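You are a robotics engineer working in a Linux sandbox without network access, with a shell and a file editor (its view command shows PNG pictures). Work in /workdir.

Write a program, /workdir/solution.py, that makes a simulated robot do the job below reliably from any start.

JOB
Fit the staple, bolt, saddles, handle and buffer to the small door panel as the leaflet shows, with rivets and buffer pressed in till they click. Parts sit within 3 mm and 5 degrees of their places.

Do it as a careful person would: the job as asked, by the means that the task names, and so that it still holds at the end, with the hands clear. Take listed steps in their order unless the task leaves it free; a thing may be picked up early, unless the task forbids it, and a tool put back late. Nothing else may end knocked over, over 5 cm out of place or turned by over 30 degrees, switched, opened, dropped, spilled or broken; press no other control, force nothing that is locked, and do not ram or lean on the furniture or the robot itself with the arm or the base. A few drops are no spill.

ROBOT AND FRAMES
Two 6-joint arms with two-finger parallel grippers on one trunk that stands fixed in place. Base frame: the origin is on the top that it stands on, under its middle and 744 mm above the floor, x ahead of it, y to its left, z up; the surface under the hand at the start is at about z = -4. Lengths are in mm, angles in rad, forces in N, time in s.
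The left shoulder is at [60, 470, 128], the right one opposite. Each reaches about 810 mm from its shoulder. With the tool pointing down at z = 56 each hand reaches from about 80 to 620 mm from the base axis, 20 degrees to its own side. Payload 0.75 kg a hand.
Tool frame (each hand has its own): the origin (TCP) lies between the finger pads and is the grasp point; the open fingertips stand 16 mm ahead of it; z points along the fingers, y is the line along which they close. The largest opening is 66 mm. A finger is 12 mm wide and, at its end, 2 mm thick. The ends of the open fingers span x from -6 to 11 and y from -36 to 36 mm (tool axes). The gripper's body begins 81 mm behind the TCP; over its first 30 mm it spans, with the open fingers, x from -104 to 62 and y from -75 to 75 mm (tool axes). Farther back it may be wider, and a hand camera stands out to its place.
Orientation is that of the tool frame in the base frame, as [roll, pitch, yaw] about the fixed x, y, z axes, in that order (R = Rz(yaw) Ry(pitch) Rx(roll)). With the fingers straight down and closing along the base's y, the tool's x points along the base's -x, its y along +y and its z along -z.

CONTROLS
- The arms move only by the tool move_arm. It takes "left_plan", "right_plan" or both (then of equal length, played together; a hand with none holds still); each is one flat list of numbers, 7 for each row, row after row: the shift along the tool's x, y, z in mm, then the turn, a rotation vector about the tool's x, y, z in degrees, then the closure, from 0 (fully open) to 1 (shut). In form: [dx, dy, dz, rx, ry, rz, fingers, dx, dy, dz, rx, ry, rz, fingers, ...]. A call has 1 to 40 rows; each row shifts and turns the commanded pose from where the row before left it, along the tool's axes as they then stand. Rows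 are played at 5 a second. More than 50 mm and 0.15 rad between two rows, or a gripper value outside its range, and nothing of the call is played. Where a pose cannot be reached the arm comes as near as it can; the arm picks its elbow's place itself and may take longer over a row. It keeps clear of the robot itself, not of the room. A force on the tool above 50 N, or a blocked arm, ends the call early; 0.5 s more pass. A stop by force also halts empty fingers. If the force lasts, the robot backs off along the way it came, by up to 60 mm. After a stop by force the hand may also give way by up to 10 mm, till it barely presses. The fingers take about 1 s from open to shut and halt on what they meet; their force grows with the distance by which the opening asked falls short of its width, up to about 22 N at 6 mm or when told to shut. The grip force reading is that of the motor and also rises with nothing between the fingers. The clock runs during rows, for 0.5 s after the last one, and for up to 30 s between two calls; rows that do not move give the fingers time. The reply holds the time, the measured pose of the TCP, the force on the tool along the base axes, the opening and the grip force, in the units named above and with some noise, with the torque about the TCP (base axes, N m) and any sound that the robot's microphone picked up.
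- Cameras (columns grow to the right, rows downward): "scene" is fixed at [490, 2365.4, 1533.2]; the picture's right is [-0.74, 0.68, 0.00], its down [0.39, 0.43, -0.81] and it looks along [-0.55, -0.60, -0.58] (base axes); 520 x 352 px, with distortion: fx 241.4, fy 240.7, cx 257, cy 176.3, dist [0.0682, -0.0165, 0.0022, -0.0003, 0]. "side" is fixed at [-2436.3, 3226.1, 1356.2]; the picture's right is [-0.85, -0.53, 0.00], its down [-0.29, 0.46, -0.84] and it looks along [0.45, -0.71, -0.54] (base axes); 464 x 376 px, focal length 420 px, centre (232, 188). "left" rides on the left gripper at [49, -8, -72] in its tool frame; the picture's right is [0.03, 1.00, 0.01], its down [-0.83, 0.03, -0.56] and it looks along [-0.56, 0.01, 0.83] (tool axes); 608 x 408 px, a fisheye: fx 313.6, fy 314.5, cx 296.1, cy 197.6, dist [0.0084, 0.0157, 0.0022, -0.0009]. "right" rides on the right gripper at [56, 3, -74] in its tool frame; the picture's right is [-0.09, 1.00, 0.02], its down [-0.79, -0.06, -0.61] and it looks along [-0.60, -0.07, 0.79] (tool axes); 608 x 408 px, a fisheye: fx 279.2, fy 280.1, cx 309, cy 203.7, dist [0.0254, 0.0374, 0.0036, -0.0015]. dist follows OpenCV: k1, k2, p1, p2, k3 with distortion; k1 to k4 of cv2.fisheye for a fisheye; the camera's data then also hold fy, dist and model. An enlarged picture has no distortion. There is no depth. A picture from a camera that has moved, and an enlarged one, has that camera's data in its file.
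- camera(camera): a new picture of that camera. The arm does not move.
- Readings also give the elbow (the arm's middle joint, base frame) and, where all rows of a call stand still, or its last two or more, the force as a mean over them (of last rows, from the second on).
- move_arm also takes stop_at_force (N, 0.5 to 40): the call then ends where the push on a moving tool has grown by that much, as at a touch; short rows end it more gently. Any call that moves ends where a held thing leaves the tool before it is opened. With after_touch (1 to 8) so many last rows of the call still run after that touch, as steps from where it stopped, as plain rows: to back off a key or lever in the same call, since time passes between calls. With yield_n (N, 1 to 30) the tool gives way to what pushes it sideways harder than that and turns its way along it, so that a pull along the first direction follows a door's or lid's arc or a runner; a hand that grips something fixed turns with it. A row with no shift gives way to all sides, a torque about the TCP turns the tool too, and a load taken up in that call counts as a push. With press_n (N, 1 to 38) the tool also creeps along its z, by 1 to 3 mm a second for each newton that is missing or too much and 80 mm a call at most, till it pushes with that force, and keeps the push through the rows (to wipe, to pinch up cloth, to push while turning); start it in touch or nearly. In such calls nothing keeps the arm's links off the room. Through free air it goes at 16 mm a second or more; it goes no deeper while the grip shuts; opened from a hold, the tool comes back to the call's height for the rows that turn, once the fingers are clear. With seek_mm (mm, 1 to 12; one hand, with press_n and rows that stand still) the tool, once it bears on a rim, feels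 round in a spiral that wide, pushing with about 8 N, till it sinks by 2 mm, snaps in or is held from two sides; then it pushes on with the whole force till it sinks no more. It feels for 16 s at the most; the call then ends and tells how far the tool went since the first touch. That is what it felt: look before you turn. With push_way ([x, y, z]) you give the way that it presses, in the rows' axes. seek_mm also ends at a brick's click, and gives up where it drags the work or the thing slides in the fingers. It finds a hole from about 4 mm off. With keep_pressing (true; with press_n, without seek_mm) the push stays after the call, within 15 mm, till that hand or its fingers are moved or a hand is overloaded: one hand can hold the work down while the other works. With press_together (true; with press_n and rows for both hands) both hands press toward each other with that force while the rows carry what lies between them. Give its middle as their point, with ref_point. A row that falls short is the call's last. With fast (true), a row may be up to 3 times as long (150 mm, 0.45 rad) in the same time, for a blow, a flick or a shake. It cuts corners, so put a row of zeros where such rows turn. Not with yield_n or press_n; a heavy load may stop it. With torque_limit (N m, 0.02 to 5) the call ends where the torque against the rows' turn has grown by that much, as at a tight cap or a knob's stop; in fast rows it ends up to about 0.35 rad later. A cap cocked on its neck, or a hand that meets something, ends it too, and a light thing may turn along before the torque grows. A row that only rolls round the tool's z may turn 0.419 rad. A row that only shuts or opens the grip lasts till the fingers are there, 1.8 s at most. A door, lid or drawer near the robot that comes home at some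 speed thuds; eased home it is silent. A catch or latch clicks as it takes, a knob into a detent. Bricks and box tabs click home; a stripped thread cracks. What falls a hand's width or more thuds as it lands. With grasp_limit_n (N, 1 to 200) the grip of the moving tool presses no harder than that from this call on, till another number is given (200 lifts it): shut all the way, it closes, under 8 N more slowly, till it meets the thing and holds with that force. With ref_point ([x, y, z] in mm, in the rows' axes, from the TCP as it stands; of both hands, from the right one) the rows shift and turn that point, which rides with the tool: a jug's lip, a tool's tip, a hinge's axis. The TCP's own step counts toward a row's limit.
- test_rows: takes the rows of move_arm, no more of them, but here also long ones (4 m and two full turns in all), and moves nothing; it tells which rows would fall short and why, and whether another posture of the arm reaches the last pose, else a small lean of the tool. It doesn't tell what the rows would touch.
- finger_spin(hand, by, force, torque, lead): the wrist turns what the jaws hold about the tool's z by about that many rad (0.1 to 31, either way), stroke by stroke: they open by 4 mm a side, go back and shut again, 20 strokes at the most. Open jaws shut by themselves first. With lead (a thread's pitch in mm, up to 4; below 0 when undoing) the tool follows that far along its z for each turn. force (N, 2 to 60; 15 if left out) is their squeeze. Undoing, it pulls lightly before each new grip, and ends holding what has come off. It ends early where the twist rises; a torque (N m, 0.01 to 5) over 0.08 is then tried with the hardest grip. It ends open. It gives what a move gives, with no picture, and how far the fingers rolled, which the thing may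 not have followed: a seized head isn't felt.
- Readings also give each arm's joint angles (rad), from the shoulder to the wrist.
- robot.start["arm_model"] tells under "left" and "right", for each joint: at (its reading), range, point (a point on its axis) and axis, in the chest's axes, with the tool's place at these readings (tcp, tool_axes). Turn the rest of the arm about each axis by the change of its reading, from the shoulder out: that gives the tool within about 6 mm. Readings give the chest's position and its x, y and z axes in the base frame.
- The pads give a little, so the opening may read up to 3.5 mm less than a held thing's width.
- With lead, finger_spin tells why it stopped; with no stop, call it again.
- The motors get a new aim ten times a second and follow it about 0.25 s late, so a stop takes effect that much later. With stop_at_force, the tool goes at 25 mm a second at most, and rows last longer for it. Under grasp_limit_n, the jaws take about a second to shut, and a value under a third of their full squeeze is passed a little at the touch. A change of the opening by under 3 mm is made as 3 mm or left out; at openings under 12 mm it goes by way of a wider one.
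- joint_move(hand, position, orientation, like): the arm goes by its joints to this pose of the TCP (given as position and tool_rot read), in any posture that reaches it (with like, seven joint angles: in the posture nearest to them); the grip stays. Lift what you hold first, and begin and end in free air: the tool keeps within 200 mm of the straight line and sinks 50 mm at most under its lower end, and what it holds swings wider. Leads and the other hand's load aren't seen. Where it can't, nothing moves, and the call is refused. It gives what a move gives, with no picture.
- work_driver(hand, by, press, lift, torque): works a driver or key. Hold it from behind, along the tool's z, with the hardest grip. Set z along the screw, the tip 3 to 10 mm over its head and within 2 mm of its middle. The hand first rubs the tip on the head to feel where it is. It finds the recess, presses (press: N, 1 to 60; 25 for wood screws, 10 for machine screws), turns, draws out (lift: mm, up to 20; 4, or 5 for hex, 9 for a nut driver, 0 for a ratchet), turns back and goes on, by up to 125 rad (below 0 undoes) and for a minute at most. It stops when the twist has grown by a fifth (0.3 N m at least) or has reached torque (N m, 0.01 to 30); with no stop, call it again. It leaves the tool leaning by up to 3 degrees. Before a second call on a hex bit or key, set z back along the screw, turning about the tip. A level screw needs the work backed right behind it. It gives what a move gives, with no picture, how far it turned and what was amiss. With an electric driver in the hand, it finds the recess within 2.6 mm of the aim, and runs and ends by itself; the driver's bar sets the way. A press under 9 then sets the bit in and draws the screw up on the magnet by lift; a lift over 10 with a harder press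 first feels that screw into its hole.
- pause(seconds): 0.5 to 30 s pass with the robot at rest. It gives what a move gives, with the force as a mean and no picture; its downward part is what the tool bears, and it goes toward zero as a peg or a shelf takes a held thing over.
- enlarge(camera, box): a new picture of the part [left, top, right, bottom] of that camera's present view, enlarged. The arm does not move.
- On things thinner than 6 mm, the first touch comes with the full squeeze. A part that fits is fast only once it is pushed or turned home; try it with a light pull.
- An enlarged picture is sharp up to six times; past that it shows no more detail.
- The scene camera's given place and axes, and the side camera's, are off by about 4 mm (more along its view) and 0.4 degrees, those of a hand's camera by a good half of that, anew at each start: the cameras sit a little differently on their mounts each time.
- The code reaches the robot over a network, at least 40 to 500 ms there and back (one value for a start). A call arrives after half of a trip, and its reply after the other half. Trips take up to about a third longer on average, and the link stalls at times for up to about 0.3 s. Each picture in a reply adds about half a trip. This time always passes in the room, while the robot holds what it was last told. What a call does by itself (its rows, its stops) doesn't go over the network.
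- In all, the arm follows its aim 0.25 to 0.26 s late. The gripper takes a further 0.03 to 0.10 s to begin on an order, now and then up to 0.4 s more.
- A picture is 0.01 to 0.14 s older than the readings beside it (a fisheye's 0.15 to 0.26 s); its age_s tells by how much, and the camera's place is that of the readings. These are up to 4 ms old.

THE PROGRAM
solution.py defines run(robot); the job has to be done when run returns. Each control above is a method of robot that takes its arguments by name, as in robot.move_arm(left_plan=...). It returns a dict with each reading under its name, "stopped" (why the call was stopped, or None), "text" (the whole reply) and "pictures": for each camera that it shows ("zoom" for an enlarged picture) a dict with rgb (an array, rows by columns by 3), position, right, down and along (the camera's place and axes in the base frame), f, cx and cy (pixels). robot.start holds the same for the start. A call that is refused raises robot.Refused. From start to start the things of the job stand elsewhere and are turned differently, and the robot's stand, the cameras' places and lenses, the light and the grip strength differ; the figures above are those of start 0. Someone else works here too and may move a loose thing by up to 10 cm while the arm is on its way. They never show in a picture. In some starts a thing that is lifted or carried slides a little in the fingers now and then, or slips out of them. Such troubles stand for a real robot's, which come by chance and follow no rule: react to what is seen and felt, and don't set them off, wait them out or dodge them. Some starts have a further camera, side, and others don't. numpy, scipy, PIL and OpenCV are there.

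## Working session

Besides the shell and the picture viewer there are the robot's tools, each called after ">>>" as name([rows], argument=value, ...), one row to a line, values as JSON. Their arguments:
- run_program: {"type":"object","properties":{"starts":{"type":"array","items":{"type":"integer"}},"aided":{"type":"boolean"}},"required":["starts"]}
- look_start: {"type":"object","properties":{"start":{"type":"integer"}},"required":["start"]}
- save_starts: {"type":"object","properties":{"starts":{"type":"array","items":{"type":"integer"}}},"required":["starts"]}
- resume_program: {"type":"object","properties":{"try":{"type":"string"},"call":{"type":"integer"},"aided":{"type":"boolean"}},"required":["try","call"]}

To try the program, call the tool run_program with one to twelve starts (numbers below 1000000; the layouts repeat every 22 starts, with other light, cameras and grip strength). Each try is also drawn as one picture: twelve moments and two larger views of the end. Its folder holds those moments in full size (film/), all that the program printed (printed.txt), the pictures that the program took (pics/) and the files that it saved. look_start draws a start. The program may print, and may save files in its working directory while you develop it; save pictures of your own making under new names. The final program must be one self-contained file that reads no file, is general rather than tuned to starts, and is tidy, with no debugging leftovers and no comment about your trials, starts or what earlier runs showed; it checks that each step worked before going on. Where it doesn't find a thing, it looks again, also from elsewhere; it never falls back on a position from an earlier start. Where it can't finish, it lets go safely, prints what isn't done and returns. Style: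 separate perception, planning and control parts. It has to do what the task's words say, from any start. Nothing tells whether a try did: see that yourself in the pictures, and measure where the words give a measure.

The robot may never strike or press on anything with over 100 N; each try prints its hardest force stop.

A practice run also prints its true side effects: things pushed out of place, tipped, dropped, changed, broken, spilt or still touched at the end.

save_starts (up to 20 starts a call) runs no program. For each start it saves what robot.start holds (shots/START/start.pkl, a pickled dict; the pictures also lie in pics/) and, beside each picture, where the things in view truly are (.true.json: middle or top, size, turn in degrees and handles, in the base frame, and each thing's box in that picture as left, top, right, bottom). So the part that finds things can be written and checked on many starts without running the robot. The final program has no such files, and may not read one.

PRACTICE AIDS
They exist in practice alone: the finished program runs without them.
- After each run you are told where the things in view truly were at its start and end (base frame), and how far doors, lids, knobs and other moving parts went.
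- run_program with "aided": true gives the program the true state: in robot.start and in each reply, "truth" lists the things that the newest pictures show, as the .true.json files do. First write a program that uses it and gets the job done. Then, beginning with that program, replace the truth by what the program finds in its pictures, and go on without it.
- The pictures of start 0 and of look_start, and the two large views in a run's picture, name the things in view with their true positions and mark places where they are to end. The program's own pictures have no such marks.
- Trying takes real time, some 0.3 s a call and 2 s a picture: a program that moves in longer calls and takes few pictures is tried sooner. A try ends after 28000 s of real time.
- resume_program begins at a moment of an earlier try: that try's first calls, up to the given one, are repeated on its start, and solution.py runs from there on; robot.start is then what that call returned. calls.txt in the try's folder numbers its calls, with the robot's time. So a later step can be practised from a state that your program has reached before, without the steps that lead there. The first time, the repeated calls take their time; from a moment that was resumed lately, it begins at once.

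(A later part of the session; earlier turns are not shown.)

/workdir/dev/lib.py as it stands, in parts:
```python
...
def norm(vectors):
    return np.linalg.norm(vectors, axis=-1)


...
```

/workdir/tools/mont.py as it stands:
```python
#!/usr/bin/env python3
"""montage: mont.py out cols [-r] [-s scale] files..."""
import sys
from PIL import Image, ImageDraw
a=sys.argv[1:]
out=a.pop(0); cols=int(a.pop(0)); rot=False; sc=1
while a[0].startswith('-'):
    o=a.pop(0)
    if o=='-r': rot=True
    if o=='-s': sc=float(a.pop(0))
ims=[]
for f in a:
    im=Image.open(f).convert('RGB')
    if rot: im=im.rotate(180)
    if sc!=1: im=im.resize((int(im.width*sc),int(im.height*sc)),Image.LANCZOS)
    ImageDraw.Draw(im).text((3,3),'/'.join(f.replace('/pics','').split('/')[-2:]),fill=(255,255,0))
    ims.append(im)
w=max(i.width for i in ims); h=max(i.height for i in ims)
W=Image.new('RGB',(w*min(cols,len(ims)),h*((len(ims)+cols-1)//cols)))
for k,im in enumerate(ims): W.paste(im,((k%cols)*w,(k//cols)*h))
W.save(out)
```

>>> run_program(starts=[56,57,58,59,60,61,62,63,64,65,88,89], aided=false)

```text
start 56: the program ran to its end; ended at 1118 s after 600 calls; force stops 0; side effects: none; picture: runs/034_start56/film.png
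truly, at the start (base frame, mm): wide-footed staple middle [414.0, -379.0, 4.0], turned 16.0 degrees; heavy hasp bolt middle [409.0, 377.0, 4.0], turned 108.0 degrees; bolt saddle middle [461.0, -39.0, -2.0], turned -164.0 degrees; bolt saddle middle [331.0, -306.0, -2.0], turned 142.0 degrees; pull handle middle [183.0, 336.0, 10.0], turned -147.0 degrees; brass rivet middle [243.0, -183.0, -4.0], turned 25.0 degrees; brass rivet middle [376.0, -214.0, -4.0], turned -25.0 degrees; brass rivet middle [190.0, -394.0, -4.0], turned -92.0 degrees; brass rivet middle [408.0, -213.0, -4.0], turned -140.0 degrees; brass rivet middle [317.0, -206.0, -4.0], turned -29.0 degrees; brass rivet middle [238.0, -403.0, -4.0], turned -127.0 degrees; rubber buffer middle [204.0, -322.0, 0.0], turned 159.0 degrees; hinge carton middle [215.0, 754.0, 1.0], turned -9.0 degrees
truly, at the end (base frame, mm): wide-footed staple middle [282.0, -58.0, 34.0], turned -89.0 degrees; heavy hasp bolt middle [297.0, -63.0, 27.0], turned -89.0 degrees; bolt saddle middle [333.0, -108.0, 28.0], turned -89.0 degrees; bolt saddle middle [332.0, 1.0, 28.0], turned 91.0 degrees; pull handle middle [297.0, 81.0, 39.0], turned 91.0 degrees; brass rivet middle [311.0, -108.0, 17.0], turned 156.0 degrees; brass rivet middle [282.0, -35.0, 17.0], turned -166.0 degrees; rubber buffer middle [231.0, -105.0, 23.0], turned 144.0 degrees; hinge carton middle [215.0, 754.0, 1.0], turned -9.0 degrees; small door panel middle [298.0, -1.0, 11.0], turned -89.0 degrees
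All parts are fitted, and the rivets and the buffer have clicked.

start 57: the program ran to its end; ended at 1250 s after 633 calls; force stops 0; side effects: none; picture: runs/034_start57/film.png
truly, at the start (base frame, mm): wide-footed staple middle [269.0, -448.0, 3.0], turned -100.0 degrees; heavy hasp bolt middle [482.0, 337.0, 8.0], turned -21.0 degrees; bolt saddle middle [381.0, -267.0, -2.0], turned -23.0 degrees; bolt saddle middle [485.0, -187.0, -2.0], turned 10.0 degrees; pull handle middle [285.0, 298.0, 8.0], turned -20.0 degrees; brass rivet middle [123.0, -92.0, -5.0], turned 21.0 degrees; brass rivet middle [316.0, -330.0, -5.0], turned -65.0 degrees; brass rivet middle [509.0, -102.0, -5.0], turned -3.0 degrees; brass rivet middle [473.0, 79.0, -5.0], turned -89.0 degrees; brass rivet middle [167.0, 33.0, -5.0], turned 21.0 degrees; brass rivet middle [175.0, -107.0, -5.0], turned -82.0 degrees; brass rivet middle [486.0, -277.0, -5.0], turned 120.0 degrees; brass rivet middle [231.0, -216.0, -5.0], turned -86.0 degrees; rubber buffer middle [191.0, -143.0, -1.0], turned 94.0 degrees; hinge carton middle [299.0, 751.0, -1.0], turned -13.0 degrees
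truly, at the end (base frame, mm): wide-footed staple middle [319.0, -61.0, 31.0], turned 87.0 degrees; heavy hasp bolt middle [332.0, -68.0, 25.0], turned -93.0 degrees; bolt saddle middle [370.0, -7.0, 26.0], turned -93.0 degrees; bolt saddle middle [365.0, -111.0, 26.0], turned 87.0 degrees; pull handle middle [341.0, 72.0, 37.0], turned -93.0 degrees; brass rivet middle [317.0, -83.0, 15.0], turned -90.0 degrees; brass rivet middle [386.0, -112.0, 15.0], turned -48.0 degrees; brass rivet middle [343.0, -110.0, 15.0], turned 146.0 degrees; rubber buffer middle [267.0, -102.0, 21.0], turned 177.0 degrees; hinge carton middle [299.0, 751.0, -1.0], turned -13.0 degrees; small door panel middle [337.0, -7.0, 10.0], turned -93.0 degrees
All parts are fitted, and the rivets and the buffer have clicked.

start 58: the program ran to its end; ended at 1591 s after 756 calls; force stops 0; side effects: none; picture: runs/034_start58/film.png
truly, at the start (base frame, mm): wide-footed staple middle [469.0, -401.0, 4.0], turned -138.0 degrees; heavy hasp bolt middle [321.0, 336.0, 6.0], turned 117.0 degrees; bolt saddle middle [492.0, -338.0, -2.0], turned 81.0 degrees; bolt saddle middle [387.0, -279.0, -2.0], turned -157.0 degrees; brass rivet middle [401.0, -198.0, -5.0], turned 172.0 degrees; brass rivet middle [364.0, -315.0, -5.0], turned -77.0 degrees; brass rivet middle [444.0, -213.0, -5.0], turned -90.0 degrees; brass rivet middle [448.0, -281.0, -5.0], turned 26.0 degrees; brass rivet middle [125.0, -283.0, -5.0], turned 173.0 degrees; brass rivet middle [175.0, -317.0, -5.0], turned 69.0 degrees; brass rivet middle [181.0, -212.0, -5.0], turned 51.0 degrees; rubber buffer middle [163.0, -133.0, 0.0], turned -86.0 degrees; hinge carton middle [151.0, 739.0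, -1.0], turned -5.0 degrees
truly, at the end (base frame, mm): wide-footed staple middle [277.0, -68.0, 34.0], turned -85.0 degrees; heavy hasp bolt middle [291.0, -71.0, 27.0], turned -85.0 degrees; bolt saddle middle [333.0, -115.0, 28.0], turned -86.0 degrees; bolt saddle middle [323.0, -4.0, 28.0], turned -85.0 degrees; pull handle middle [281.0, 76.0, 40.0], turned -85.0 degrees; brass rivet middle [278.0, -92.0, 17.0], turned -88.0 degrees; brass rivet middle [310.0, -117.0, 17.0], turned -128.0 degrees; rubber buffer middle [227.0, -120.0, 23.0], turned 160.0 degrees; small door panel middle [288.0, -8.0, 11.0], turned -85.0 degrees; hinge carton middle [151.0, 739.0, -1.0], turned -5.0 degrees
Setback: the rivet is no longer where it was
Setback: the right arm stopped in row 10 (right hand): the held thing left the tool; the commanded pose is now the measured one
Setback: the right arm stopped in row 6 (right hand): the held thing left the tool; the commanded pose is now the measured one
Setback: the right arm stopped in row 4 (right hand): the held thing left the tool; the commanded pose is now the measured one
All parts are fitted, and the rivets and the buffer have clicked.

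start 59: the program ran to its end; ended at 1382 s after 665 calls; force stops 0; side effects: none; picture: runs/034_start59/film.png
truly, at the start (base frame, mm): wide-footed staple middle [483.0, -310.0, 7.0], turned -117.0 degrees; heavy hasp bolt middle [231.0, 314.0, 2.0], turned -149.0 degrees; bolt saddle middle [425.0, -33.0, 0.0], turned -7.0 degrees; bolt saddle middle [342.0, -174.0, 0.0], turned -61.0 degrees; pull handle middle [464.0, 400.0, 12.0], turned -22.0 degrees; brass rivet middle [297.0, -310.0, -3.0], turned 61.0 degrees; brass rivet middle [399.0, -210.0, -3.0], turned -29.0 degrees; brass rivet middle [392.0, -262.0, -3.0], turned -147.0 degrees; brass rivet middle [128.0, -160.0, -3.0], turned -144.0 degrees; brass rivet middle [187.0, -187.0, -3.0], turned 103.0 degrees; brass rivet middle [381.0, -393.0, -3.0], turned -158.0 degrees; brass rivet middle [437.0, -164.0, -3.0], turned -92.0 degrees
truly, at the end (base frame, mm): wide-footed staple middle [246.0, -31.0, 38.0], turned -84.0 degrees; heavy hasp bolt middle [262.0, -35.0, 31.0], turned -84.0 degrees; bolt saddle middle [306.0, -79.0, 32.0], turned 97.0 degrees; bolt saddle middle [293.0, 36.0, 32.0], turned -84.0 degrees; pull handle middle [248.0, 118.0, 44.0], turned 96.0 degrees; brass rivet middle [249.0, -56.0, 20.0], turned -57.0 degrees; brass rivet middle [282.0, -81.0, 20.0], turned -164.0 degrees; rubber buffer middle [197.0, -86.0, 27.0], turned 152.0 degrees; small door panel middle [257.0, 31.0, 14.0], turned -84.0 degrees; door leaflet middle [565.0, 56.0, 133.0], turned -86.0 degrees
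All parts are fitted, and the rivets and the buffer have clicked.

start 60: the program ran to its end; ended at 1179 s after 598 calls; force stops 0; side effects: none; picture: runs/034_start60/film.png
truly, at the start (base frame, mm): wide-footed staple middle [137.0, -199.0, 6.0], turned 170.0 degrees; heavy hasp bolt middle [440.0, 453.0, 0.0], turned 168.0 degrees; bolt saddle middle [450.0, -169.0, 0.0], turned -154.0 degrees; bolt saddle middle [319.0, -269.0, 0.0], turned -2.0 degrees; pull handle middle [217.0, 239.0, 12.0], turned 93.0 degrees; brass rivet middle [220.0, -224.0, -2.0], turned -68.0 degrees; brass rivet middle [129.0, -71.0, -2.0], turned 68.0 degrees; brass rivet middle [401.0, -192.0, -2.0], turned -33.0 degrees; brass rivet middle [341.0, -186.0, -2.0], turned -67.0 degrees; brass rivet middle [435.0, 74.0, -2.0], turned 6.0 degrees; brass rivet middle [246.0, -416.0, -2.0], turned -10.0 degrees; brass rivet middle [128.0, -7.0, -2.0], turned 115.0 degrees; brass rivet middle [374.0, -354.0, -2.0], turned 132.0 degrees; rubber buffer middle [431.0, -463.0, 2.0], turned 39.0 degrees; hinge carton middle [190.0, 769.0, 2.0], turned -7.0 degrees; door leaflet middle [577.0, 107.0, 122.0], turned -84.0 degrees
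truly, at the end (base frame, mm): wide-footed staple middle [287.0, -40.0, 36.0], turned -87.0 degrees; heavy hasp bolt middle [301.0, -45.0, 29.0], turned -88.0 degrees; bolt saddle middle [335.0, 21.0, 30.0], turned -88.0 degrees; bolt saddle middle [340.0, -88.0, 30.0], turned 92.0 degrees; pull handle middle [297.0, 100.0, 41.0], turned -88.0 degrees; brass rivet middle [244.0, 98.0, 19.0], turned -164.0 degrees; brass rivet middle [317.0, -89.0, 19.0], turned 173.0 degrees; rubber buffer middle [237.0, -89.0, 25.0], turned -169.0 degrees; door leaflet middle [577.0, 107.0, 122.0], turned -84.0 degrees; small door panel middle [301.0, 18.0, 13.0], turned -87.0 degrees
Setback: the right arm stopped in row 6 (right hand): the held thing left the tool; the commanded pose is now the measured one
All parts are fitted, and the rivets and the buffer have clicked.

start 61: the program ran to its end; ended at 1715 s after 769 calls; force stops 0; side effects: none; picture: runs/034_start61/film.png
truly, at the start (base frame, mm): wide-footed staple middle [484.0, -317.0, 4.0], turned -3.0 degrees; heavy hasp bolt middle [342.0, 320.0, -1.0], turned 100.0 degrees; bolt saddle middle [463.0, 42.0, -2.0], turned 65.0 degrees; bolt saddle middle [434.0, -215.0, -2.0], turned 87.0 degrees; pull handle middle [112.0, 329.0, 9.0], turned 102.0 degrees; brass rivet middle [433.0, -357.0, -5.0], turned -161.0 degrees; brass rivet middle [104.0, -172.0, -5.0], turned 25.0 degrees; brass rivet middle [393.0, -171.0, -5.0], turned -88.0 degrees; brass rivet middle [173.0, -273.0, -5.0], turned 141.0 degrees; brass rivet middle [134.0, -22.0, -5.0], turned 151.0 degrees; brass rivet middle [176.0, -328.0, -5.0], turned 5.0 degrees; brass rivet middle [429.0, -163.0, -5.0],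 turned -94.0 degrees; rubber buffer middle [399.0, -264.0, 0.0], turned 131.0 degrees
truly, at the end (base frame, mm): wide-footed staple middle [298.0, -25.0, 34.0], turned -83.0 degrees; heavy hasp bolt middle [313.0, -29.0, 27.0], turned -84.0 degrees; bolt saddle middle [356.0, -70.0, 28.0], turned 97.0 degrees; bolt saddle middle [343.0, 42.0, 28.0], turned 96.0 degrees; pull handle middle [298.0, 120.0, 39.0], turned -84.0 degrees; brass rivet middle [295.0, 0.0, 17.0], turned -169.0 degrees; brass rivet middle [379.0, -67.0, 17.0], turned 135.0 degrees; brass rivet middle [333.0, -72.0, 17.0], turned -172.0 degrees; brass rivet middle [320.0, 39.0, 17.0], turned 170.0 degrees; rubber buffer middle [250.0, -78.0, 23.0], turned 172.0 degrees; small door panel middle [308.0, 36.0, 11.0], turned -83.0 degrees
Setback: the right arm stopped in row 7 (right hand): the held thing left the tool; the commanded pose is now the measured one
Setback: the right arm stopped in row 5 (right hand): the held thing left the tool; the commanded pose is now the measured one
Setback: the right arm stopped in row 12 (right hand): the held thing left the tool; the commanded pose is now the measured one
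Setback: the left arm stopped in row 6 (left hand): the held thing left the tool; the commanded pose is now the measured one
Setback: the left arm fell short
Setback: the handle is no longer where it was
Setback: the left arm fell short
All parts are fitted, and the rivets and the buffer have clicked.

start 62: the program ran to its end; ended at 1415 s after 744 calls; force stops 0; side effects: none; picture: runs/034_start62/film.png
truly, at the start (base frame, mm): heavy hasp bolt middle [530.0, 315.0, 4.0], turned -12.0 degrees; bolt saddle middle [451.0, -290.0, 5.0], turned 71.0 degrees; bolt saddle middle [354.0, -364.0, 5.0], turned 11.0 degrees; pull handle middle [265.0, 345.0, 17.0], turned 50.0 degrees; brass rivet middle [511.0, 0.0, 2.0], turned 107.0 degrees; brass rivet middle [290.0, -232.0, 2.0], turned 132.0 degrees; brass rivet middle [408.0, -478.0, 2.0], turned 140.0 degrees; brass rivet middle [355.0, -282.0, 2.0], turned -171.0 degrees; brass rivet middle [510.0, -49.0, 2.0], turned -20.0 degrees; brass rivet middle [249.0, -219.0, 2.0], turned -101.0 degrees; brass rivet middle [186.0, -254.0, 2.0], turned -32.0 degrees; rubber buffer middle [374.0, -428.0, 7.0], turned -54.0 degrees; hinge carton middle [304.0, 718.0, 5.0], turned -14.0 degrees
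truly, at the end (base frame, mm): wide-footed staple middle [302.0, -101.0, 43.0], turned 86.0 degrees; heavy hasp bolt middle [317.0, -107.0, 36.0], turned -94.0 degrees; bolt saddle middle [352.0, -158.0, 36.0], turned -94.0 degrees; bolt saddle middle [361.0, -42.0, 36.0], turned -94.0 degrees; pull handle middle [331.0, 48.0, 49.0], turned -94.0 degrees; brass rivet middle [328.0, -157.0, 25.0], turned 152.0 degrees; brass rivet middle [377.0, -160.0, 25.0], turned -55.0 degrees; brass rivet middle [300.0, -126.0, 25.0], turned -102.0 degrees; rubber buffer middle [243.0, -146.0, 31.0], turned 175.0 degrees; hinge carton middle [304.0, 718.0, 5.0], turned -14.0 degrees; small door panel middle [324.0, -41.0, 19.0], turned -94.0 degrees
Setback: the saddle is no longer where it was
Setback: the right arm stopped in row 7 (right hand): the held thing left the tool; the commanded pose is now the measured one
All parts are fitted, and the rivets and the buffer have clicked.

start 63: the program ran to its end; ended at 1321 s after 637 calls; force stops 0; side effects: none; picture: runs/034_start63/film.png
truly, at the start (base frame, mm): wide-footed staple middle [297.0, -317.0, 12.0], turned 161.0 degrees; heavy hasp bolt middle [331.0, 298.0, 11.0], turned -75.0 degrees; bolt saddle middle [78.0, -291.0, 5.0], turned 28.0 degrees; bolt saddle middle [428.0, -241.0, 5.0], turned 105.0 degrees; brass rivet middle [411.0, -102.0, 3.0], turned -33.0 degrees; brass rivet middle [375.0, -46.0, 3.0], turned -81.0 degrees; brass rivet middle [404.0, -169.0, 3.0], turned -141.0 degrees; brass rivet middle [404.0, -349.0, 3.0], turned -26.0 degrees; brass rivet middle [156.0, -318.0, 3.0], turned -27.0 degrees; rubber buffer middle [267.0, -235.0, 8.0], turned 118.0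 degrees
truly, at the end (base frame, mm): wide-footed staple middle [210.0, -56.0, 43.0], turned -85.0 degrees; heavy hasp bolt middle [225.0, -60.0, 36.0], turned -85.0 degrees; bolt saddle middle [258.0, 10.0, 36.0], turned -85.0 degrees; bolt saddle middle [267.0, -104.0, 36.0], turned 95.0 degrees; pull handle middle [214.0, 92.0, 48.0], turned -85.0 degrees; brass rivet middle [212.0, -81.0, 25.0], turned -83.0 degrees; brass rivet middle [208.0, -31.0, 25.0], turned 48.0 degrees; brass rivet middle [291.0, -102.0, 25.0], turned -10.0 degrees; brass rivet middle [244.0, -106.0, 25.0], turned 160.0 degrees; rubber buffer middle [159.0, -109.0, 31.0], turned -176.0 degrees; small door panel middle [222.0, 6.0, 19.0], turned -85.0 degrees; door leaflet middle [534.0, 39.0, 138.0], turned -85.0 degrees
Setback: the saddle is no longer where it was
All parts are fitted, and the rivets and the buffer have clicked.

start 64: the program ran to its end; ended at 1135 s after 608 calls; force stops 0; side effects: none; picture: runs/034_start64/film.png
truly, at the start (base frame, mm): wide-footed staple middle [92.0, -113.0, 7.0], turned -34.0 degrees; heavy hasp bolt middle [384.0, 380.0, 8.0], turned 94.0 degrees; bolt saddle middle [112.0, -14.0, 1.0], turned -131.0 degrees; bolt saddle middle [473.0, -254.0, 1.0], turned -176.0 degrees; brass rivet middle [421.0, -429.0, -1.0], turned -14.0 degrees; brass rivet middle [164.0, -260.0, -1.0], turned 156.0 degrees; brass rivet middle [161.0, -174.0, -1.0], turned 141.0 degrees; brass rivet middle [380.0, -392.0, -1.0], turned 118.0 degrees; brass rivet middle [382.0, -143.0, -1.0], turned -171.0 degrees; brass rivet middle [424.0, -136.0, -1.0], turned 90.0 degrees; brass rivet middle [418.0, -38.0, -1.0], turned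 39.0 degrees; brass rivet middle [384.0, -212.0, -1.0], turned -90.0 degrees; rubber buffer middle [352.0, -316.0, 3.0], turned 49.0 degrees
truly, at the end (base frame, mm): wide-footed staple middle [262.0, -30.0, 36.0], turned 96.0 degrees; heavy hasp bolt middle [276.0, -33.0, 29.0], turned -84.0 degrees; bolt saddle middle [305.0, 33.0, 30.0], turned 96.0 degrees; bolt saddle middle [316.0, -73.0, 30.0], turned -85.0 degrees; pull handle middle [264.0, 109.0, 41.0], turned -84.0 degrees; brass rivet middle [294.0, -75.0, 20.0], turned -141.0 degrees; brass rivet middle [264.0, -52.0, 20.0], turned -77.0 degrees; brass rivet middle [338.0, -71.0, 20.0], turned -24.0 degrees; rubber buffer middle [215.0, -79.0, 25.0], turned -152.0 degrees; small door panel middle [272.0, 28.0, 14.0], turned -84.0 degrees
Setback: the saddle is no longer where it was
All parts are fitted, and the rivets and the buffer have clicked.

start 65: the program ran to its end; ended at 1135 s after 625 calls; force stops 0; side effects: none; picture: runs/034_start65/film.png
truly, at the start (base frame, mm): wide-footed staple middle [466.0, -208.0, 5.0], turned 113.0 degrees; heavy hasp bolt middle [372.0, 394.0, 1.0], turned 139.0 degrees; bolt saddle middle [385.0, -355.0, -1.0], turned -160.0 degrees; bolt saddle middle [482.0, -127.0, -1.0], turned 107.0 degrees; pull handle middle [186.0, 267.0, 11.0], turned -25.0 degrees; brass rivet middle [479.0, -59.0, -4.0], turned -100.0 degrees; brass rivet middle [145.0, -284.0, -4.0], turned -125.0 degrees; brass rivet middle [228.0, -255.0, -4.0], turned 97.0 degrees; brass rivet middle [135.0, -331.0, -4.0], turned -30.0 degrees; brass rivet middle [548.0, -336.0, -4.0], turned -9.0 degrees; brass rivet middle [275.0, -419.0, -4.0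], turned -62.0 degrees; brass rivet middle [192.0, -343.0, -4.0], turned -86.0 degrees; brass rivet middle [343.0, -223.0, -4.0], turned 123.0 degrees; rubber buffer middle [156.0, -177.0, 1.0], turned -89.0 degrees; hinge carton middle [193.0, 759.0, 0.0], turned 174.0 degrees
truly, at the end (base frame, mm): wide-footed staple middle [301.0, -54.0, 37.0], turned 93.0 degrees; heavy hasp bolt middle [317.0, -57.0, 30.0], turned -87.0 degrees; bolt saddle middle [351.0, 12.0, 30.0], turned 94.0 degrees; bolt saddle middle [359.0, -104.0, 30.0], turned -86.0 degrees; pull handle middle [309.0, 97.0, 43.0], turned -86.0 degrees; brass rivet middle [335.0, -106.0, 19.0], turned -142.0 degrees; brass rivet middle [299.0, -29.0, 19.0], turned 168.0 degrees; rubber buffer middle [248.0, -107.0, 25.0], turned -161.0 degrees; small door panel middle [315.0, 8.0, 13.0], turned -86.0 degrees; hinge carton middle [193.0, 759.0, 0.0], turned 174.0 degrees
All parts are fitted, and the rivets and the buffer have clicked.

start 88: the program ran to its end; ended at 1211 s after 616 calls; force stops 0; side effects: none; picture: runs/034_start88/film.png
truly, at the start (base frame, mm): heavy hasp bolt middle [416.0, 237.0, 14.0], turned 94.0 degrees; bolt saddle middle [279.0, -486.0, 2.0], turned -23.0 degrees; bolt saddle middle [398.0, -383.0, 2.0], turned -130.0 degrees; pull handle middle [100.0, 195.0, 13.0], turned 59.0 degrees; brass rivet middle [428.0, -195.0, 0.0], turned 35.0 degrees; brass rivet middle [215.0, -363.0, 0.0], turned -117.0 degrees; brass rivet middle [404.0, -265.0, 0.0], turned 146.0 degrees; brass rivet middle [545.0, -381.0, 0.0], turned 59.0 degrees; brass rivet middle [335.0, -313.0, 0.0], turned 74.0 degrees; brass rivet middle [446.0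, -426.0, 0.0], turned 90.0 degrees; brass rivet middle [139.0, -81.0, 0.0], turned -55.0 degrees; rubber buffer middle [195.0, -282.0, 4.0], turned 107.0 degrees; hinge carton middle [297.0, 674.0, 4.0], turned -14.0 degrees; small door panel middle [315.0, -86.0, 15.0], turned -94.0 degrees; brown mailer right inner wall middle [259.0, 803.0, -3.0], turned to 0.0 degrees (shut 90.0, open 0.0)
truly, at the end (base frame, mm): wide-footed staple middle [295.0, -141.0, 37.0], turned 85.0 degrees; heavy hasp bolt middle [308.0, -146.0, 30.0], turned -94.0 degrees; bolt saddle middle [341.0, -193.0, 31.0], turned 85.0 degrees; bolt saddle middle [349.0, -87.0, 31.0], turned -94.0 degrees; pull handle middle [322.0, -5.0, 42.0], turned -94.0 degrees; brass rivet middle [362.0, -195.0, 21.0], turned -52.0 degrees; brass rivet middle [293.0, -163.0, 21.0], turned -81.0 degrees; brass rivet middle [319.0, -191.0, 21.0], turned 141.0 degrees; rubber buffer middle [241.0, -181.0, 26.0], turned 153.0 degrees; hinge carton middle [297.0, 674.0, 4.0], turned -14.0 degrees; small door panel middle [315.0, -86.0, 15.0], turned -94.0 degrees
truly, parts that move: brown mailer right inner wall turns from 90 (shut) to 0 (open) degrees: 0 at the start, 0 to 0 on the way, 0 at the end
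Setback: the rivet is no longer where it was
All parts are fitted, and the rivets and the buffer have clicked.

start 89: the program ran to its end; ended at 1030 s after 565 calls; force stops 0; side effects: none; picture: runs/034_start89/film.png
truly, at the start (base frame, mm): wide-footed staple middle [396.0, -223.0, 7.0], turned -134.0 degrees; heavy hasp bolt middle [365.0, 413.0, 3.0], turned 111.0 degrees; bolt saddle middle [411.0, -444.0, 1.0], turned 8.0 degrees; bolt saddle middle [139.0, -220.0, 1.0], turned -161.0 degrees; pull handle middle [460.0, 192.0, 13.0], turned -10.0 degrees; brass rivet middle [550.0, -362.0, -1.0], turned 99.0 degrees; brass rivet middle [151.0, -351.0, -1.0], turned -116.0 degrees; brass rivet middle [474.0, 62.0, -1.0], turned 53.0 degrees; brass rivet middle [486.0, -33.0, -1.0], turned -21.0 degrees; brass rivet middle [482.0, -199.0, -1.0], turned -27.0 degrees; brass rivet middle [422.0, -288.0, -1.0], turned 102.0 degrees; brass rivet middle [192.0, -143.0, -1.0], turned 63.0 degrees; brass rivet middle [505.0, -358.0, -1.0], turned 21.0 degrees; rubber buffer middle [238.0, -203.0, 4.0], turned 166.0 degrees; hinge carton middle [151.0, 757.0, 3.0], turned -3.0 degrees
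truly, at the end (base frame, mm): wide-footed staple middle [306.0, -45.0, 37.0], turned 96.0 degrees; heavy hasp bolt middle [320.0, -49.0, 30.0], turned -84.0 degrees; bolt saddle middle [362.0, -88.0, 31.0], turned -82.0 degrees; bolt saddle middle [349.0, 20.0, 31.0], turned 97.0 degrees; pull handle middle [306.0, 97.0, 42.0], turned -83.0 degrees; brass rivet middle [358.0, 103.0, 20.0], turned 12.0 degrees; brass rivet middle [371.0, 22.0, 20.0], turned 48.0 degrees; brass rivet middle [308.0, -68.0, 20.0], turned -69.0 degrees; brass rivet middle [303.0, -21.0, 20.0], turned -169.0 degrees; brass rivet middle [339.0, -91.0, 20.0], turned 138.0 degrees; brass rivet middle [384.0, -86.0, 20.0], turned -41.0 degrees; rubber buffer middle [259.0, -96.0, 26.0], turned 166.0 degrees; small door panel middle [315.0, 14.0, 14.0], turned -83.0 degrees
All parts are fitted, and the rivets and the buffer have clicked.
```

>>> save_starts(starts=[56,57,58,59,60,61,62,63,64,65,88,89])

```text
shots/56: start.pkl, pics/000_scene.true.json, pics/000_right.true.json, pics/000_left.true.json, pics/000_side.true.json
shots/57: start.pkl, pics/000_scene.true.json, pics/000_right.true.json, pics/000_left.true.json, pics/000_side.true.json
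shots/58: start.pkl, pics/000_scene.true.json, pics/000_right.true.json, pics/000_left.true.json, pics/000_side.true.json
shots/59: start.pkl, pics/000_scene.true.json, pics/000_right.true.json, pics/000_left.true.json, pics/000_side.true.json
shots/60: start.pkl, pics/000_scene.true.json, pics/000_right.true.json, pics/000_left.true.json, pics/000_side.true.json
shots/61: start.pkl, pics/000_scene.true.json, pics/000_right.true.json, pics/000_left.true.json, pics/000_side.true.json
shots/62: start.pkl, pics/000_scene.true.json, pics/000_right.true.json, pics/000_left.true.json, pics/000_side.true.json
shots/63: start.pkl, pics/000_scene.true.json, pics/000_right.true.json, pics/000_left.true.json, pics/000_side.true.json
shots/64: start.pkl, pics/000_scene.true.json, pics/000_right.true.json, pics/000_left.true.json, pics/000_side.true.json
shots/65: start.pkl, pics/000_scene.true.json, pics/000_right.true.json, pics/000_left.true.json, pics/000_side.true.json
shots/88: start.pkl, pics/000_scene.true.json, pics/000_right.true.json, pics/000_left.true.json, pics/000_side.true.json
shots/89: start.pkl, pics/000_scene.true.json, pics/000_right.true.json, pics/000_left.true.json, pics/000_side.true.json
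```

```bash
cd /workdir && cp solution.py dev/solution_034.py && cp -r src dev/src_034 && cat dev/t_end.py && ls runs/034_start56 && sed -n 1,140p src/10_shapes.py
```

```text
"""t_end.py run starts: top view of the panel from the latest close pictures of a clean run (needs save_starts)"""
import sys,glob,re,json,pickle; sys.path.insert(0,'/workdir/dev')
from off import *
from PIL import Image
def pics(run,k):
    d='/workdir/runs/%03d_start%d/pics/'%(run,k)
    return d,sorted(int(re.findall(r'(\d+)_zoom',f)[0]) for f in glob.glob(d+'*_zoom.json'))
def photo(d,n,side,cal,width=30):
    pic=json.load(open(d+'%03d_zoom.json'%n)); pic['rgb']=np.array(Image.open(d+'%03d_zoom.png'%n).convert('RGB'))
    return Photo(pic,side,cal.arms[side].inverse(stated_camera(pic)@invert(cal.mounts[side])),width,cal)
def calibrate(run,k):
    d,ns=pics(run,k); cal=Calibration(pickle.load(open('/workdir/shots/%d/start.pkl'%k,'rb')))
    grain=[]
    for n in ns[:7]: cal.learn(photo(d,n,'left',cal,66))
    for n in ns[9:16]: cal.learn(photo(d,n,'right',cal,66))
    return d,ns,cal
if __name__=='__main__':
  run=int(sys.argv[1])
  for k in map(int,sys.argv[2:]):
    d,ns,cal=calibrate(run,k); B=Bench(cal)
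    X,Y=np.meshgrid(np.arange(-115,175,.5),np.arange(50,-125,-.5)); pts=apply(cal.panel,cal.scale*np.stack([X,Y,0*X+4],-1).reshape(-1,3))
    img=np.zeros((len(pts),3),np.uint8); done=np.zeros(len(pts),bool)
    for n in ns[:-400:-1]:
        c=[]
        for side in SIDES:
            p=photo(d,n,side,cal,0); pt=p.cast(np.array(p.rgb.shape[:2])/2,cal.placing[2])
            if not B.on_panel(pt) or cal.arms[side].slack(p.q)<-.15 or (p.shows(pts)&~done&(unit(p.eye-pts)[:,2]>.8)&(p.eye[2]-pts[:,2]>110)).mean()<.004 or norm(p.eye-pt)>300: continue
            dr=B.drift(p,pt); p.correct(-dr); c.append((lib.MARKS[-1].support,p))
        if not c: continue
        p=max(c,key=lambda c:c[0])[1]; m=p.shows(pts)&~done&(unit(p.eye-pts)[:,2]>.8)&(p.eye[2]-pts[:,2]>110)
        img[m]=p.sample(p.rgb,p.project(pts[m])); done|=m
    Image.fromarray(img.reshape(X.shape+(3,))).save('/tmp/end%d.jpg'%k,quality=92); print(k,round(cal.scale,3),done.mean().round(2),flush=True)
calls.txt
film
film.png
pics
printed.txt
solution.py
# ======================================================================================
# The things of the job, at size factor 1, and the hand. Shapes are lists of convex pieces.
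# ======================================================================================

def ring(radius, z=0.0):
    """A level circle of points."""
    angle = np.arange(24) * 15 * DEG
    return np.column_stack([radius * np.cos(angle), radius * np.sin(angle), np.full(24, z)])


def lathe(*profile):
    """A round piece from pairs of radius and height."""
    return np.vstack([ring(radius, z) for radius, z in profile])


def rounded(x0, x1, y0, y1, z, corner):
    """A level rectangle with round corners."""
    centres = [(x1 - corner, y1 - corner), (x0 + corner, y1 - corner),
               (x0 + corner, y0 + corner), (x1 - corner, y0 + corner)]
    return np.vstack([ring(corner, z)[np.arange(6 * k, 6 * k + 7, 2) % 24] + [x, y, 0]
                      for k, (x, y) in enumerate(centres)])


def block(xs, ys, zs):
    """The points with all combinations of these coordinates."""
    return np.column_stack(grid(xs, ys, zs)).astype(float)


def chain(sections):
    """The pieces between successive cross sections."""
    return [np.vstack(pair) for pair in zip(sections, sections[1:])]


def mirrored(pieces):
    return pieces + [piece * [-1, 1, 1] for piece in pieces]


# Panel frame: on its top face, in the middle of the left saddle, x along the bolt.
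PANEL_HOLES = np.array([[36, -52, 0], [84, -52, 0], [0, 23, 0], [0, -23, 0], [111, 23, 0], [111, -23, 0],
                        [-83, 19, 0], [-83, -89, 0], [107, -105, 0]], float)
PANEL_PIPS = np.vstack([block((24.3, 95.7), -52, 0), block((39, 81), (-66.7, -37.3), 0),
                        block((0, 111), (-35.7, 35.7), 0), block((-13.7, 13.7, 97.3, 124.7), (-21, 21), 0),
                        block(-83, (-101.7, 31.7), 0), block((-96.7, -69.3), (-87, 17), 0)])
# Loops round its three screws, and short stretches of its edges.
PANEL_MARKS = ([ring(3.2) + [140, y, 0] for y in (-120, -45, 50)]
               + [block((x, x + 3), y, 0) for x in range(-145, 155, 29) for y in (-135, 65)]
               + [block(x, (y, y + 3), 0) for x in (-155, 158) for y in range(-125, 60, 29)])
PANEL_MIDDLE = np.array([6.0, -35.0, 0.0])
PANEL_TOP = 30.0
PANEL_IN_JIG = ([block((-155, 158), (-135, 65), (-30, 0)), block((-170, 163), (-151, 81), (-30, -22))]
                + [block(xs, (-146, 76), (-30, -8)) for xs in ((-166, -112), (95, 163))])

# Tool frame: the middle of the fingertips' edge, and the sections of a shut finger.
FINGERTIP = np.array([3.3, 0.0, 16.5])
FINGER = [block((-1.7, 8.3), (0, 1.5), 16.5), block((-23.5, 19.5), (5, 23.5), -35),
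          block((-30, 28.5), (6, 25), -50), block((-28, 25), (6, 25), -60)]


def studded(*spans):
    """Points all over a box, under 20 mm apart."""
    return block(*(np.linspace(low, high, int((high - low) / 20) + 2) for low, high in spans))


# The gripper's rail, its two cameras and the wrist.
HAND = np.vstack([studded((-20, 19), (-75, 75), (-98, -70)), studded((44, 63), (-19, 19), (-95, -70)),
                  studded((-112, -40), (-24, 24), (-135, -88)), lathe(*((35, z) for z in range(-225, -110, 22)))[::3]])
# Base frame: two points on the axis of the mast that stands between the arms.
MAST = np.array([[7.0, 0, 60], [-190, 0, 750]])
FOOT = 112.0   # half the side of the plate under each shoulder


def finger_points(narrowest, widest):
    """Points on the fingers at all openings between two widths."""
    cuts = []
    for depth in (0, 4, 9, 16, 25, 36, 51, 66):
        xs = np.linspace(-1.7 - 0.42 * depth, 8.3 + max(0.215 * depth, 0.6 * depth - 20), 3 + min(depth // 9, 3))
        ys = np.linspace(narrowest / 2 + 0.1 * depth, widest / 2 + min(1.5 + 0.43 * depth, 25), 3)
        cuts.append(block(xs, np.append(ys, -ys), FINGERTIP[2] - depth))
    return np.vstack(cuts)


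def hand_pieces(width):
    """The pieces of the fingers at an opening, and those of the hand's body."""
    fingers = [(piece + [0, width / 2, 0]) * [1, sign, 1] for piece in chain(FINGER) for sign in (-1, 1)]
    return fingers, [HAND[ConvexHull(HAND).vertices]]


@dataclass(eq=False)
class Grip:
    """One way to hold a part: the tool's pose in the part's frame. Not every grip can seat it."""
    tool: np.ndarray
    width: float
    opening: float
    cost: float
    seats: bool

    @cached_property
    def fingers(self):
        return finger_points(self.width + 5, self.opening)

    def likeness(self, grip):
        """How nearly (0 to 1) the hand is turned as in another grip."""
        return np.exp(-4 * ((self.tool - grip.tool)[:3, :3] ** 2).sum())

    def fits(self, width):
        """Whether shut fingers read as if they held the part in this way; their pads give."""
        return max(self.width - 5, 0.2 * self.width) < width < self.width + 2


def grips(point, depth, headings, leans, width, openings, cost=0.0, seats=True, rolls=(0,)):
    """Grips on a lying part, with a point of it between the fingers at some depth behind their tips.

    There is one for each heading, lean and roll of the hand (degrees) and each opening beyond the part's width.
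    """
    return [(np.array(point), depth, turn(2, heading * DEG) @ turn(0, -roll * DEG) @ turn(1, np.pi - lean * DEG),
             width, opening, cost + 8 / opening + abs(roll) / 8, seats)
            for heading, lean, roll, opening in itertools.product(headings, leans, rolls, openings)]


def awkward_grips(head, head_width, middle, length, depth):
    """Grips that get a pin out of a corner: askew on its head, or end to end."""
    leans = np.arange(-45, 46, 15)
    found = grips((0, 0, head), depth, (0, 180), leans, head_width, (12, 7), 0.5, False)
    found += grips((0, 0, head), depth, (-14, 14, 166, 194), leans, head_width, (10,), 4, False)
    for skew in (-15, 0, 15):
        found += grips((0, -skew / 7.5, middle), depth - 0.5, (90 + skew, 270 + skew), leans[1:-1], length, (7,),
                       6 + abs(skew) / 10, False)
    return found


class Kind:
    """A kind of part at the size that it has here.

    Its outline is made by solids, by sheets (thin plates of which only the nearer face shows)
    and by the rims of holes. Sheets and rims are given by their top loop. The entry is the height
    over its seat at which a part begins to be guided into it. Pins (rivets and the buffer) lie on
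    their side, are gripped with the fingertips on the table and are let go while they stand proud.
    Upsets are the other faces that it may rest on, and the spare grips take it up from those.
    The reach is how far from the shoulder an arm still lifts it with ease.
    """
```

```bash
cd /workdir && export OMP_NUM_THREADS=1; (timeout 560 python3 dev/t_end.py 34 56 57 58 59 60 61 > /tmp/e1.txt 2>&1 &  timeout 560 python3 dev/t_end.py 34 62 63 64 65 88 89 > /tmp/e2.txt 2>&1; wait); cat /tmp/e1.txt /tmp/e2.txt; grep -n "STEPS\b" -A16 src/10_shapes.py | tail -30
```

```text
56 0.976 1.0
57 0.939 1.0
58 1.005 1.0
59 1.043 1.0
60 0.981 0.99
61 1.009 1.0
62 1.052 1.0
63 1.029 0.98
64 0.96 1.0
65 1.051 0.98
88 0.958 0.99
89 0.98 0.99
302:STEPS = ([Seat("staple", (60, -52, 0))], rivet_seats(0, 1), [Seat("bolt", (60, 0, 6.2))],
303-         [Seat("saddle", (x, 0, 0), np.pi / 2) for x in (0, 111)], rivet_seats(2, 3), rivet_seats(4, 5),
304-         [Seat("handle", (-83, -35, 0), np.pi / 2)], rivet_seats(6, 7), [Seat("buffer", PANEL_HOLES[8])])
305:SEATS = [seat for step in STEPS for seat in step]
```

```bash
cd /workdir && python3 tools/mont.py /tmp/m34.jpg 3 /tmp/end{56,57,58,59,60,61,62,63,64,65,88,89}.jpg && cat > dev/chk34.py <<'E'
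import numpy as np
# scale, staple, bolt, saddleA, saddleB, handle, buffer, panel
D={56:(.976,[282,-58,34,-89],[297,-63,27,-89],[333,-108,28,-89],[332,1,28,91],[297,81,39,91],[231,-105,23],[298,-1,11,-89]),
57:(.939,[319,-61,31,87],[332,-68,25,-93],[365,-111,26,87],[370,-7,26,-93],[341,72,37,-93],[267,-102,21],[337,-7,10,-93]),
58:(1.005,[277,-68,34,-85],[291,-71,27,-85],[333,-115,28,-86],[323,-4,28,-85],[281,76,40,-85],[227,-120,23],[288,-8,11,-85]),
59:(1.043,[246,-31,38,-84],[262,-35,31,-84],[306,-79,32,97],[293,36,32,-84],[248,118,44,96],[197,-86,27],[257,31,14,-84]),
60:(.981,[287,-40,36,-87],[301,-45,29,-88],[340,-88,30,92],[335,21,30,-88],[297,100,41,-88],[237,-89,25],[301,18,13,-87]),
61:(1.009,[298,-25,34,-83],[313,-29,27,-84],[356,-70,28,97],[343,42,28,96],[298,120,39,-84],[250,-78,23],[308,36,11,-83]),
62:(1.052,[302,-101,43,86],[317,-107,36,-94],[352,-158,36,-94],[361,-42,36,-94],[331,48,49,-94],[243,-146,31],[324,-41,19,-94]),
63:(1.029,[210,-56,43,-85],[225,-60,36,-85],[267,-104,36,95],[258,10,36,-85],[214,92,48,-85],[159,-109,31],[222,6,19,-85]),
64:(.96,[262,-30,36,96],[276,-33,29,-84],[316,-73,30,-85],[305,33,30,96],[264,109,41,-84],[215,-79,25],[272,28,14,-84]),
65:(1.051,[301,-54,37,93],[317,-57,30,-87],[359,-104,30,-86],[351,12,30,94],[309,97,43,-86],[248,-107,25],[315,8,13,-86]),
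88:(.958,[295,-141,37,85],[308,-146,30,-94],[341,-193,31,85],[349,-87,31,-94],[322,-5,42,-94],[241,-181,26],[315,-86,15,-94]),
89:(.98,[306,-45,37,96],[320,-49,30,-84],[362,-88,31,-82],[349,20,31,97],[306,97,42,-83],[259,-96,26],[315,14,14,-83])}
rel=[]
for k,(s,*parts,P) in D.items():
    a=np.radians(P[3]); R=np.array([[np.cos(a),np.sin(a),0],[-np.sin(a),np.cos(a),0],[0,0,1]])
    rel.append([R@(np.array(p[:3])-P[:3])/s for p in parts])
rel=np.array(rel); med=np.median(rel,0); print(med.round(1))
for k,r in zip(D,rel): print(k,np.linalg.norm(r-med,axis=1).round(1),[(p[3]-D[k][-1][3]+90)%180-90 for p in D[k][1:6]])
E
python3 dev/chk34.py
```

```text
[[ 58.5 -16.8  22.9]
 [ 63.6  -2.5  16.2]
 [109.7  34.5  16.9]
 [ -1.4  35.1  16.9]
 [-84.1   0.3  28.5]
 [105.  -70.4  11.8]]
56 [0.9 0.4 1.  0.6 0.2 0.6] [0, 0, 0, 0, 0]
57 [0.9 1.7 1.2 0.4 0.5 1.3] [0, 0, 0, 0, 0]
58 [0.7 0.9 0.9 0.5 0.4 0.8] [0, 0, -1, 0, 0]
59 [0.5 0.7 1.3 0.5 0.4 1.7] [0, 0, 1, 0, 0]
60 [0.7 1.  0.7 0.6 0.4 0.8] [0, -1, -1, -1, -1]
61 [0.5 1.1 0.4 0.3 0.8 0.4] [0, -1, 0, -1, -1]
62 [0.2 0.6 0.9 0.7 0.8 0.7] [0, 0, 0, 0, 0]
63 [0.7 0.7 0.8 0.7 0.9 1. ] [0, 0, 0, 0, 0]
64 [0.5 0.5 0.3 0.4 0.8 0.6] [0, 0, -1, 0, 0]
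65 [0.8 1.7 0.8 0.9 0.8 0.9] [-1, -1, 0, 0, 0]
88 [0.3 0.9 0.4 0.4 1.3 0.9] [-1, 0, -1, 0, 0]
89 [0.7 0.9 0.8 0.6 1.4 0.7] [-1, -1, 1, 0, 0]
```

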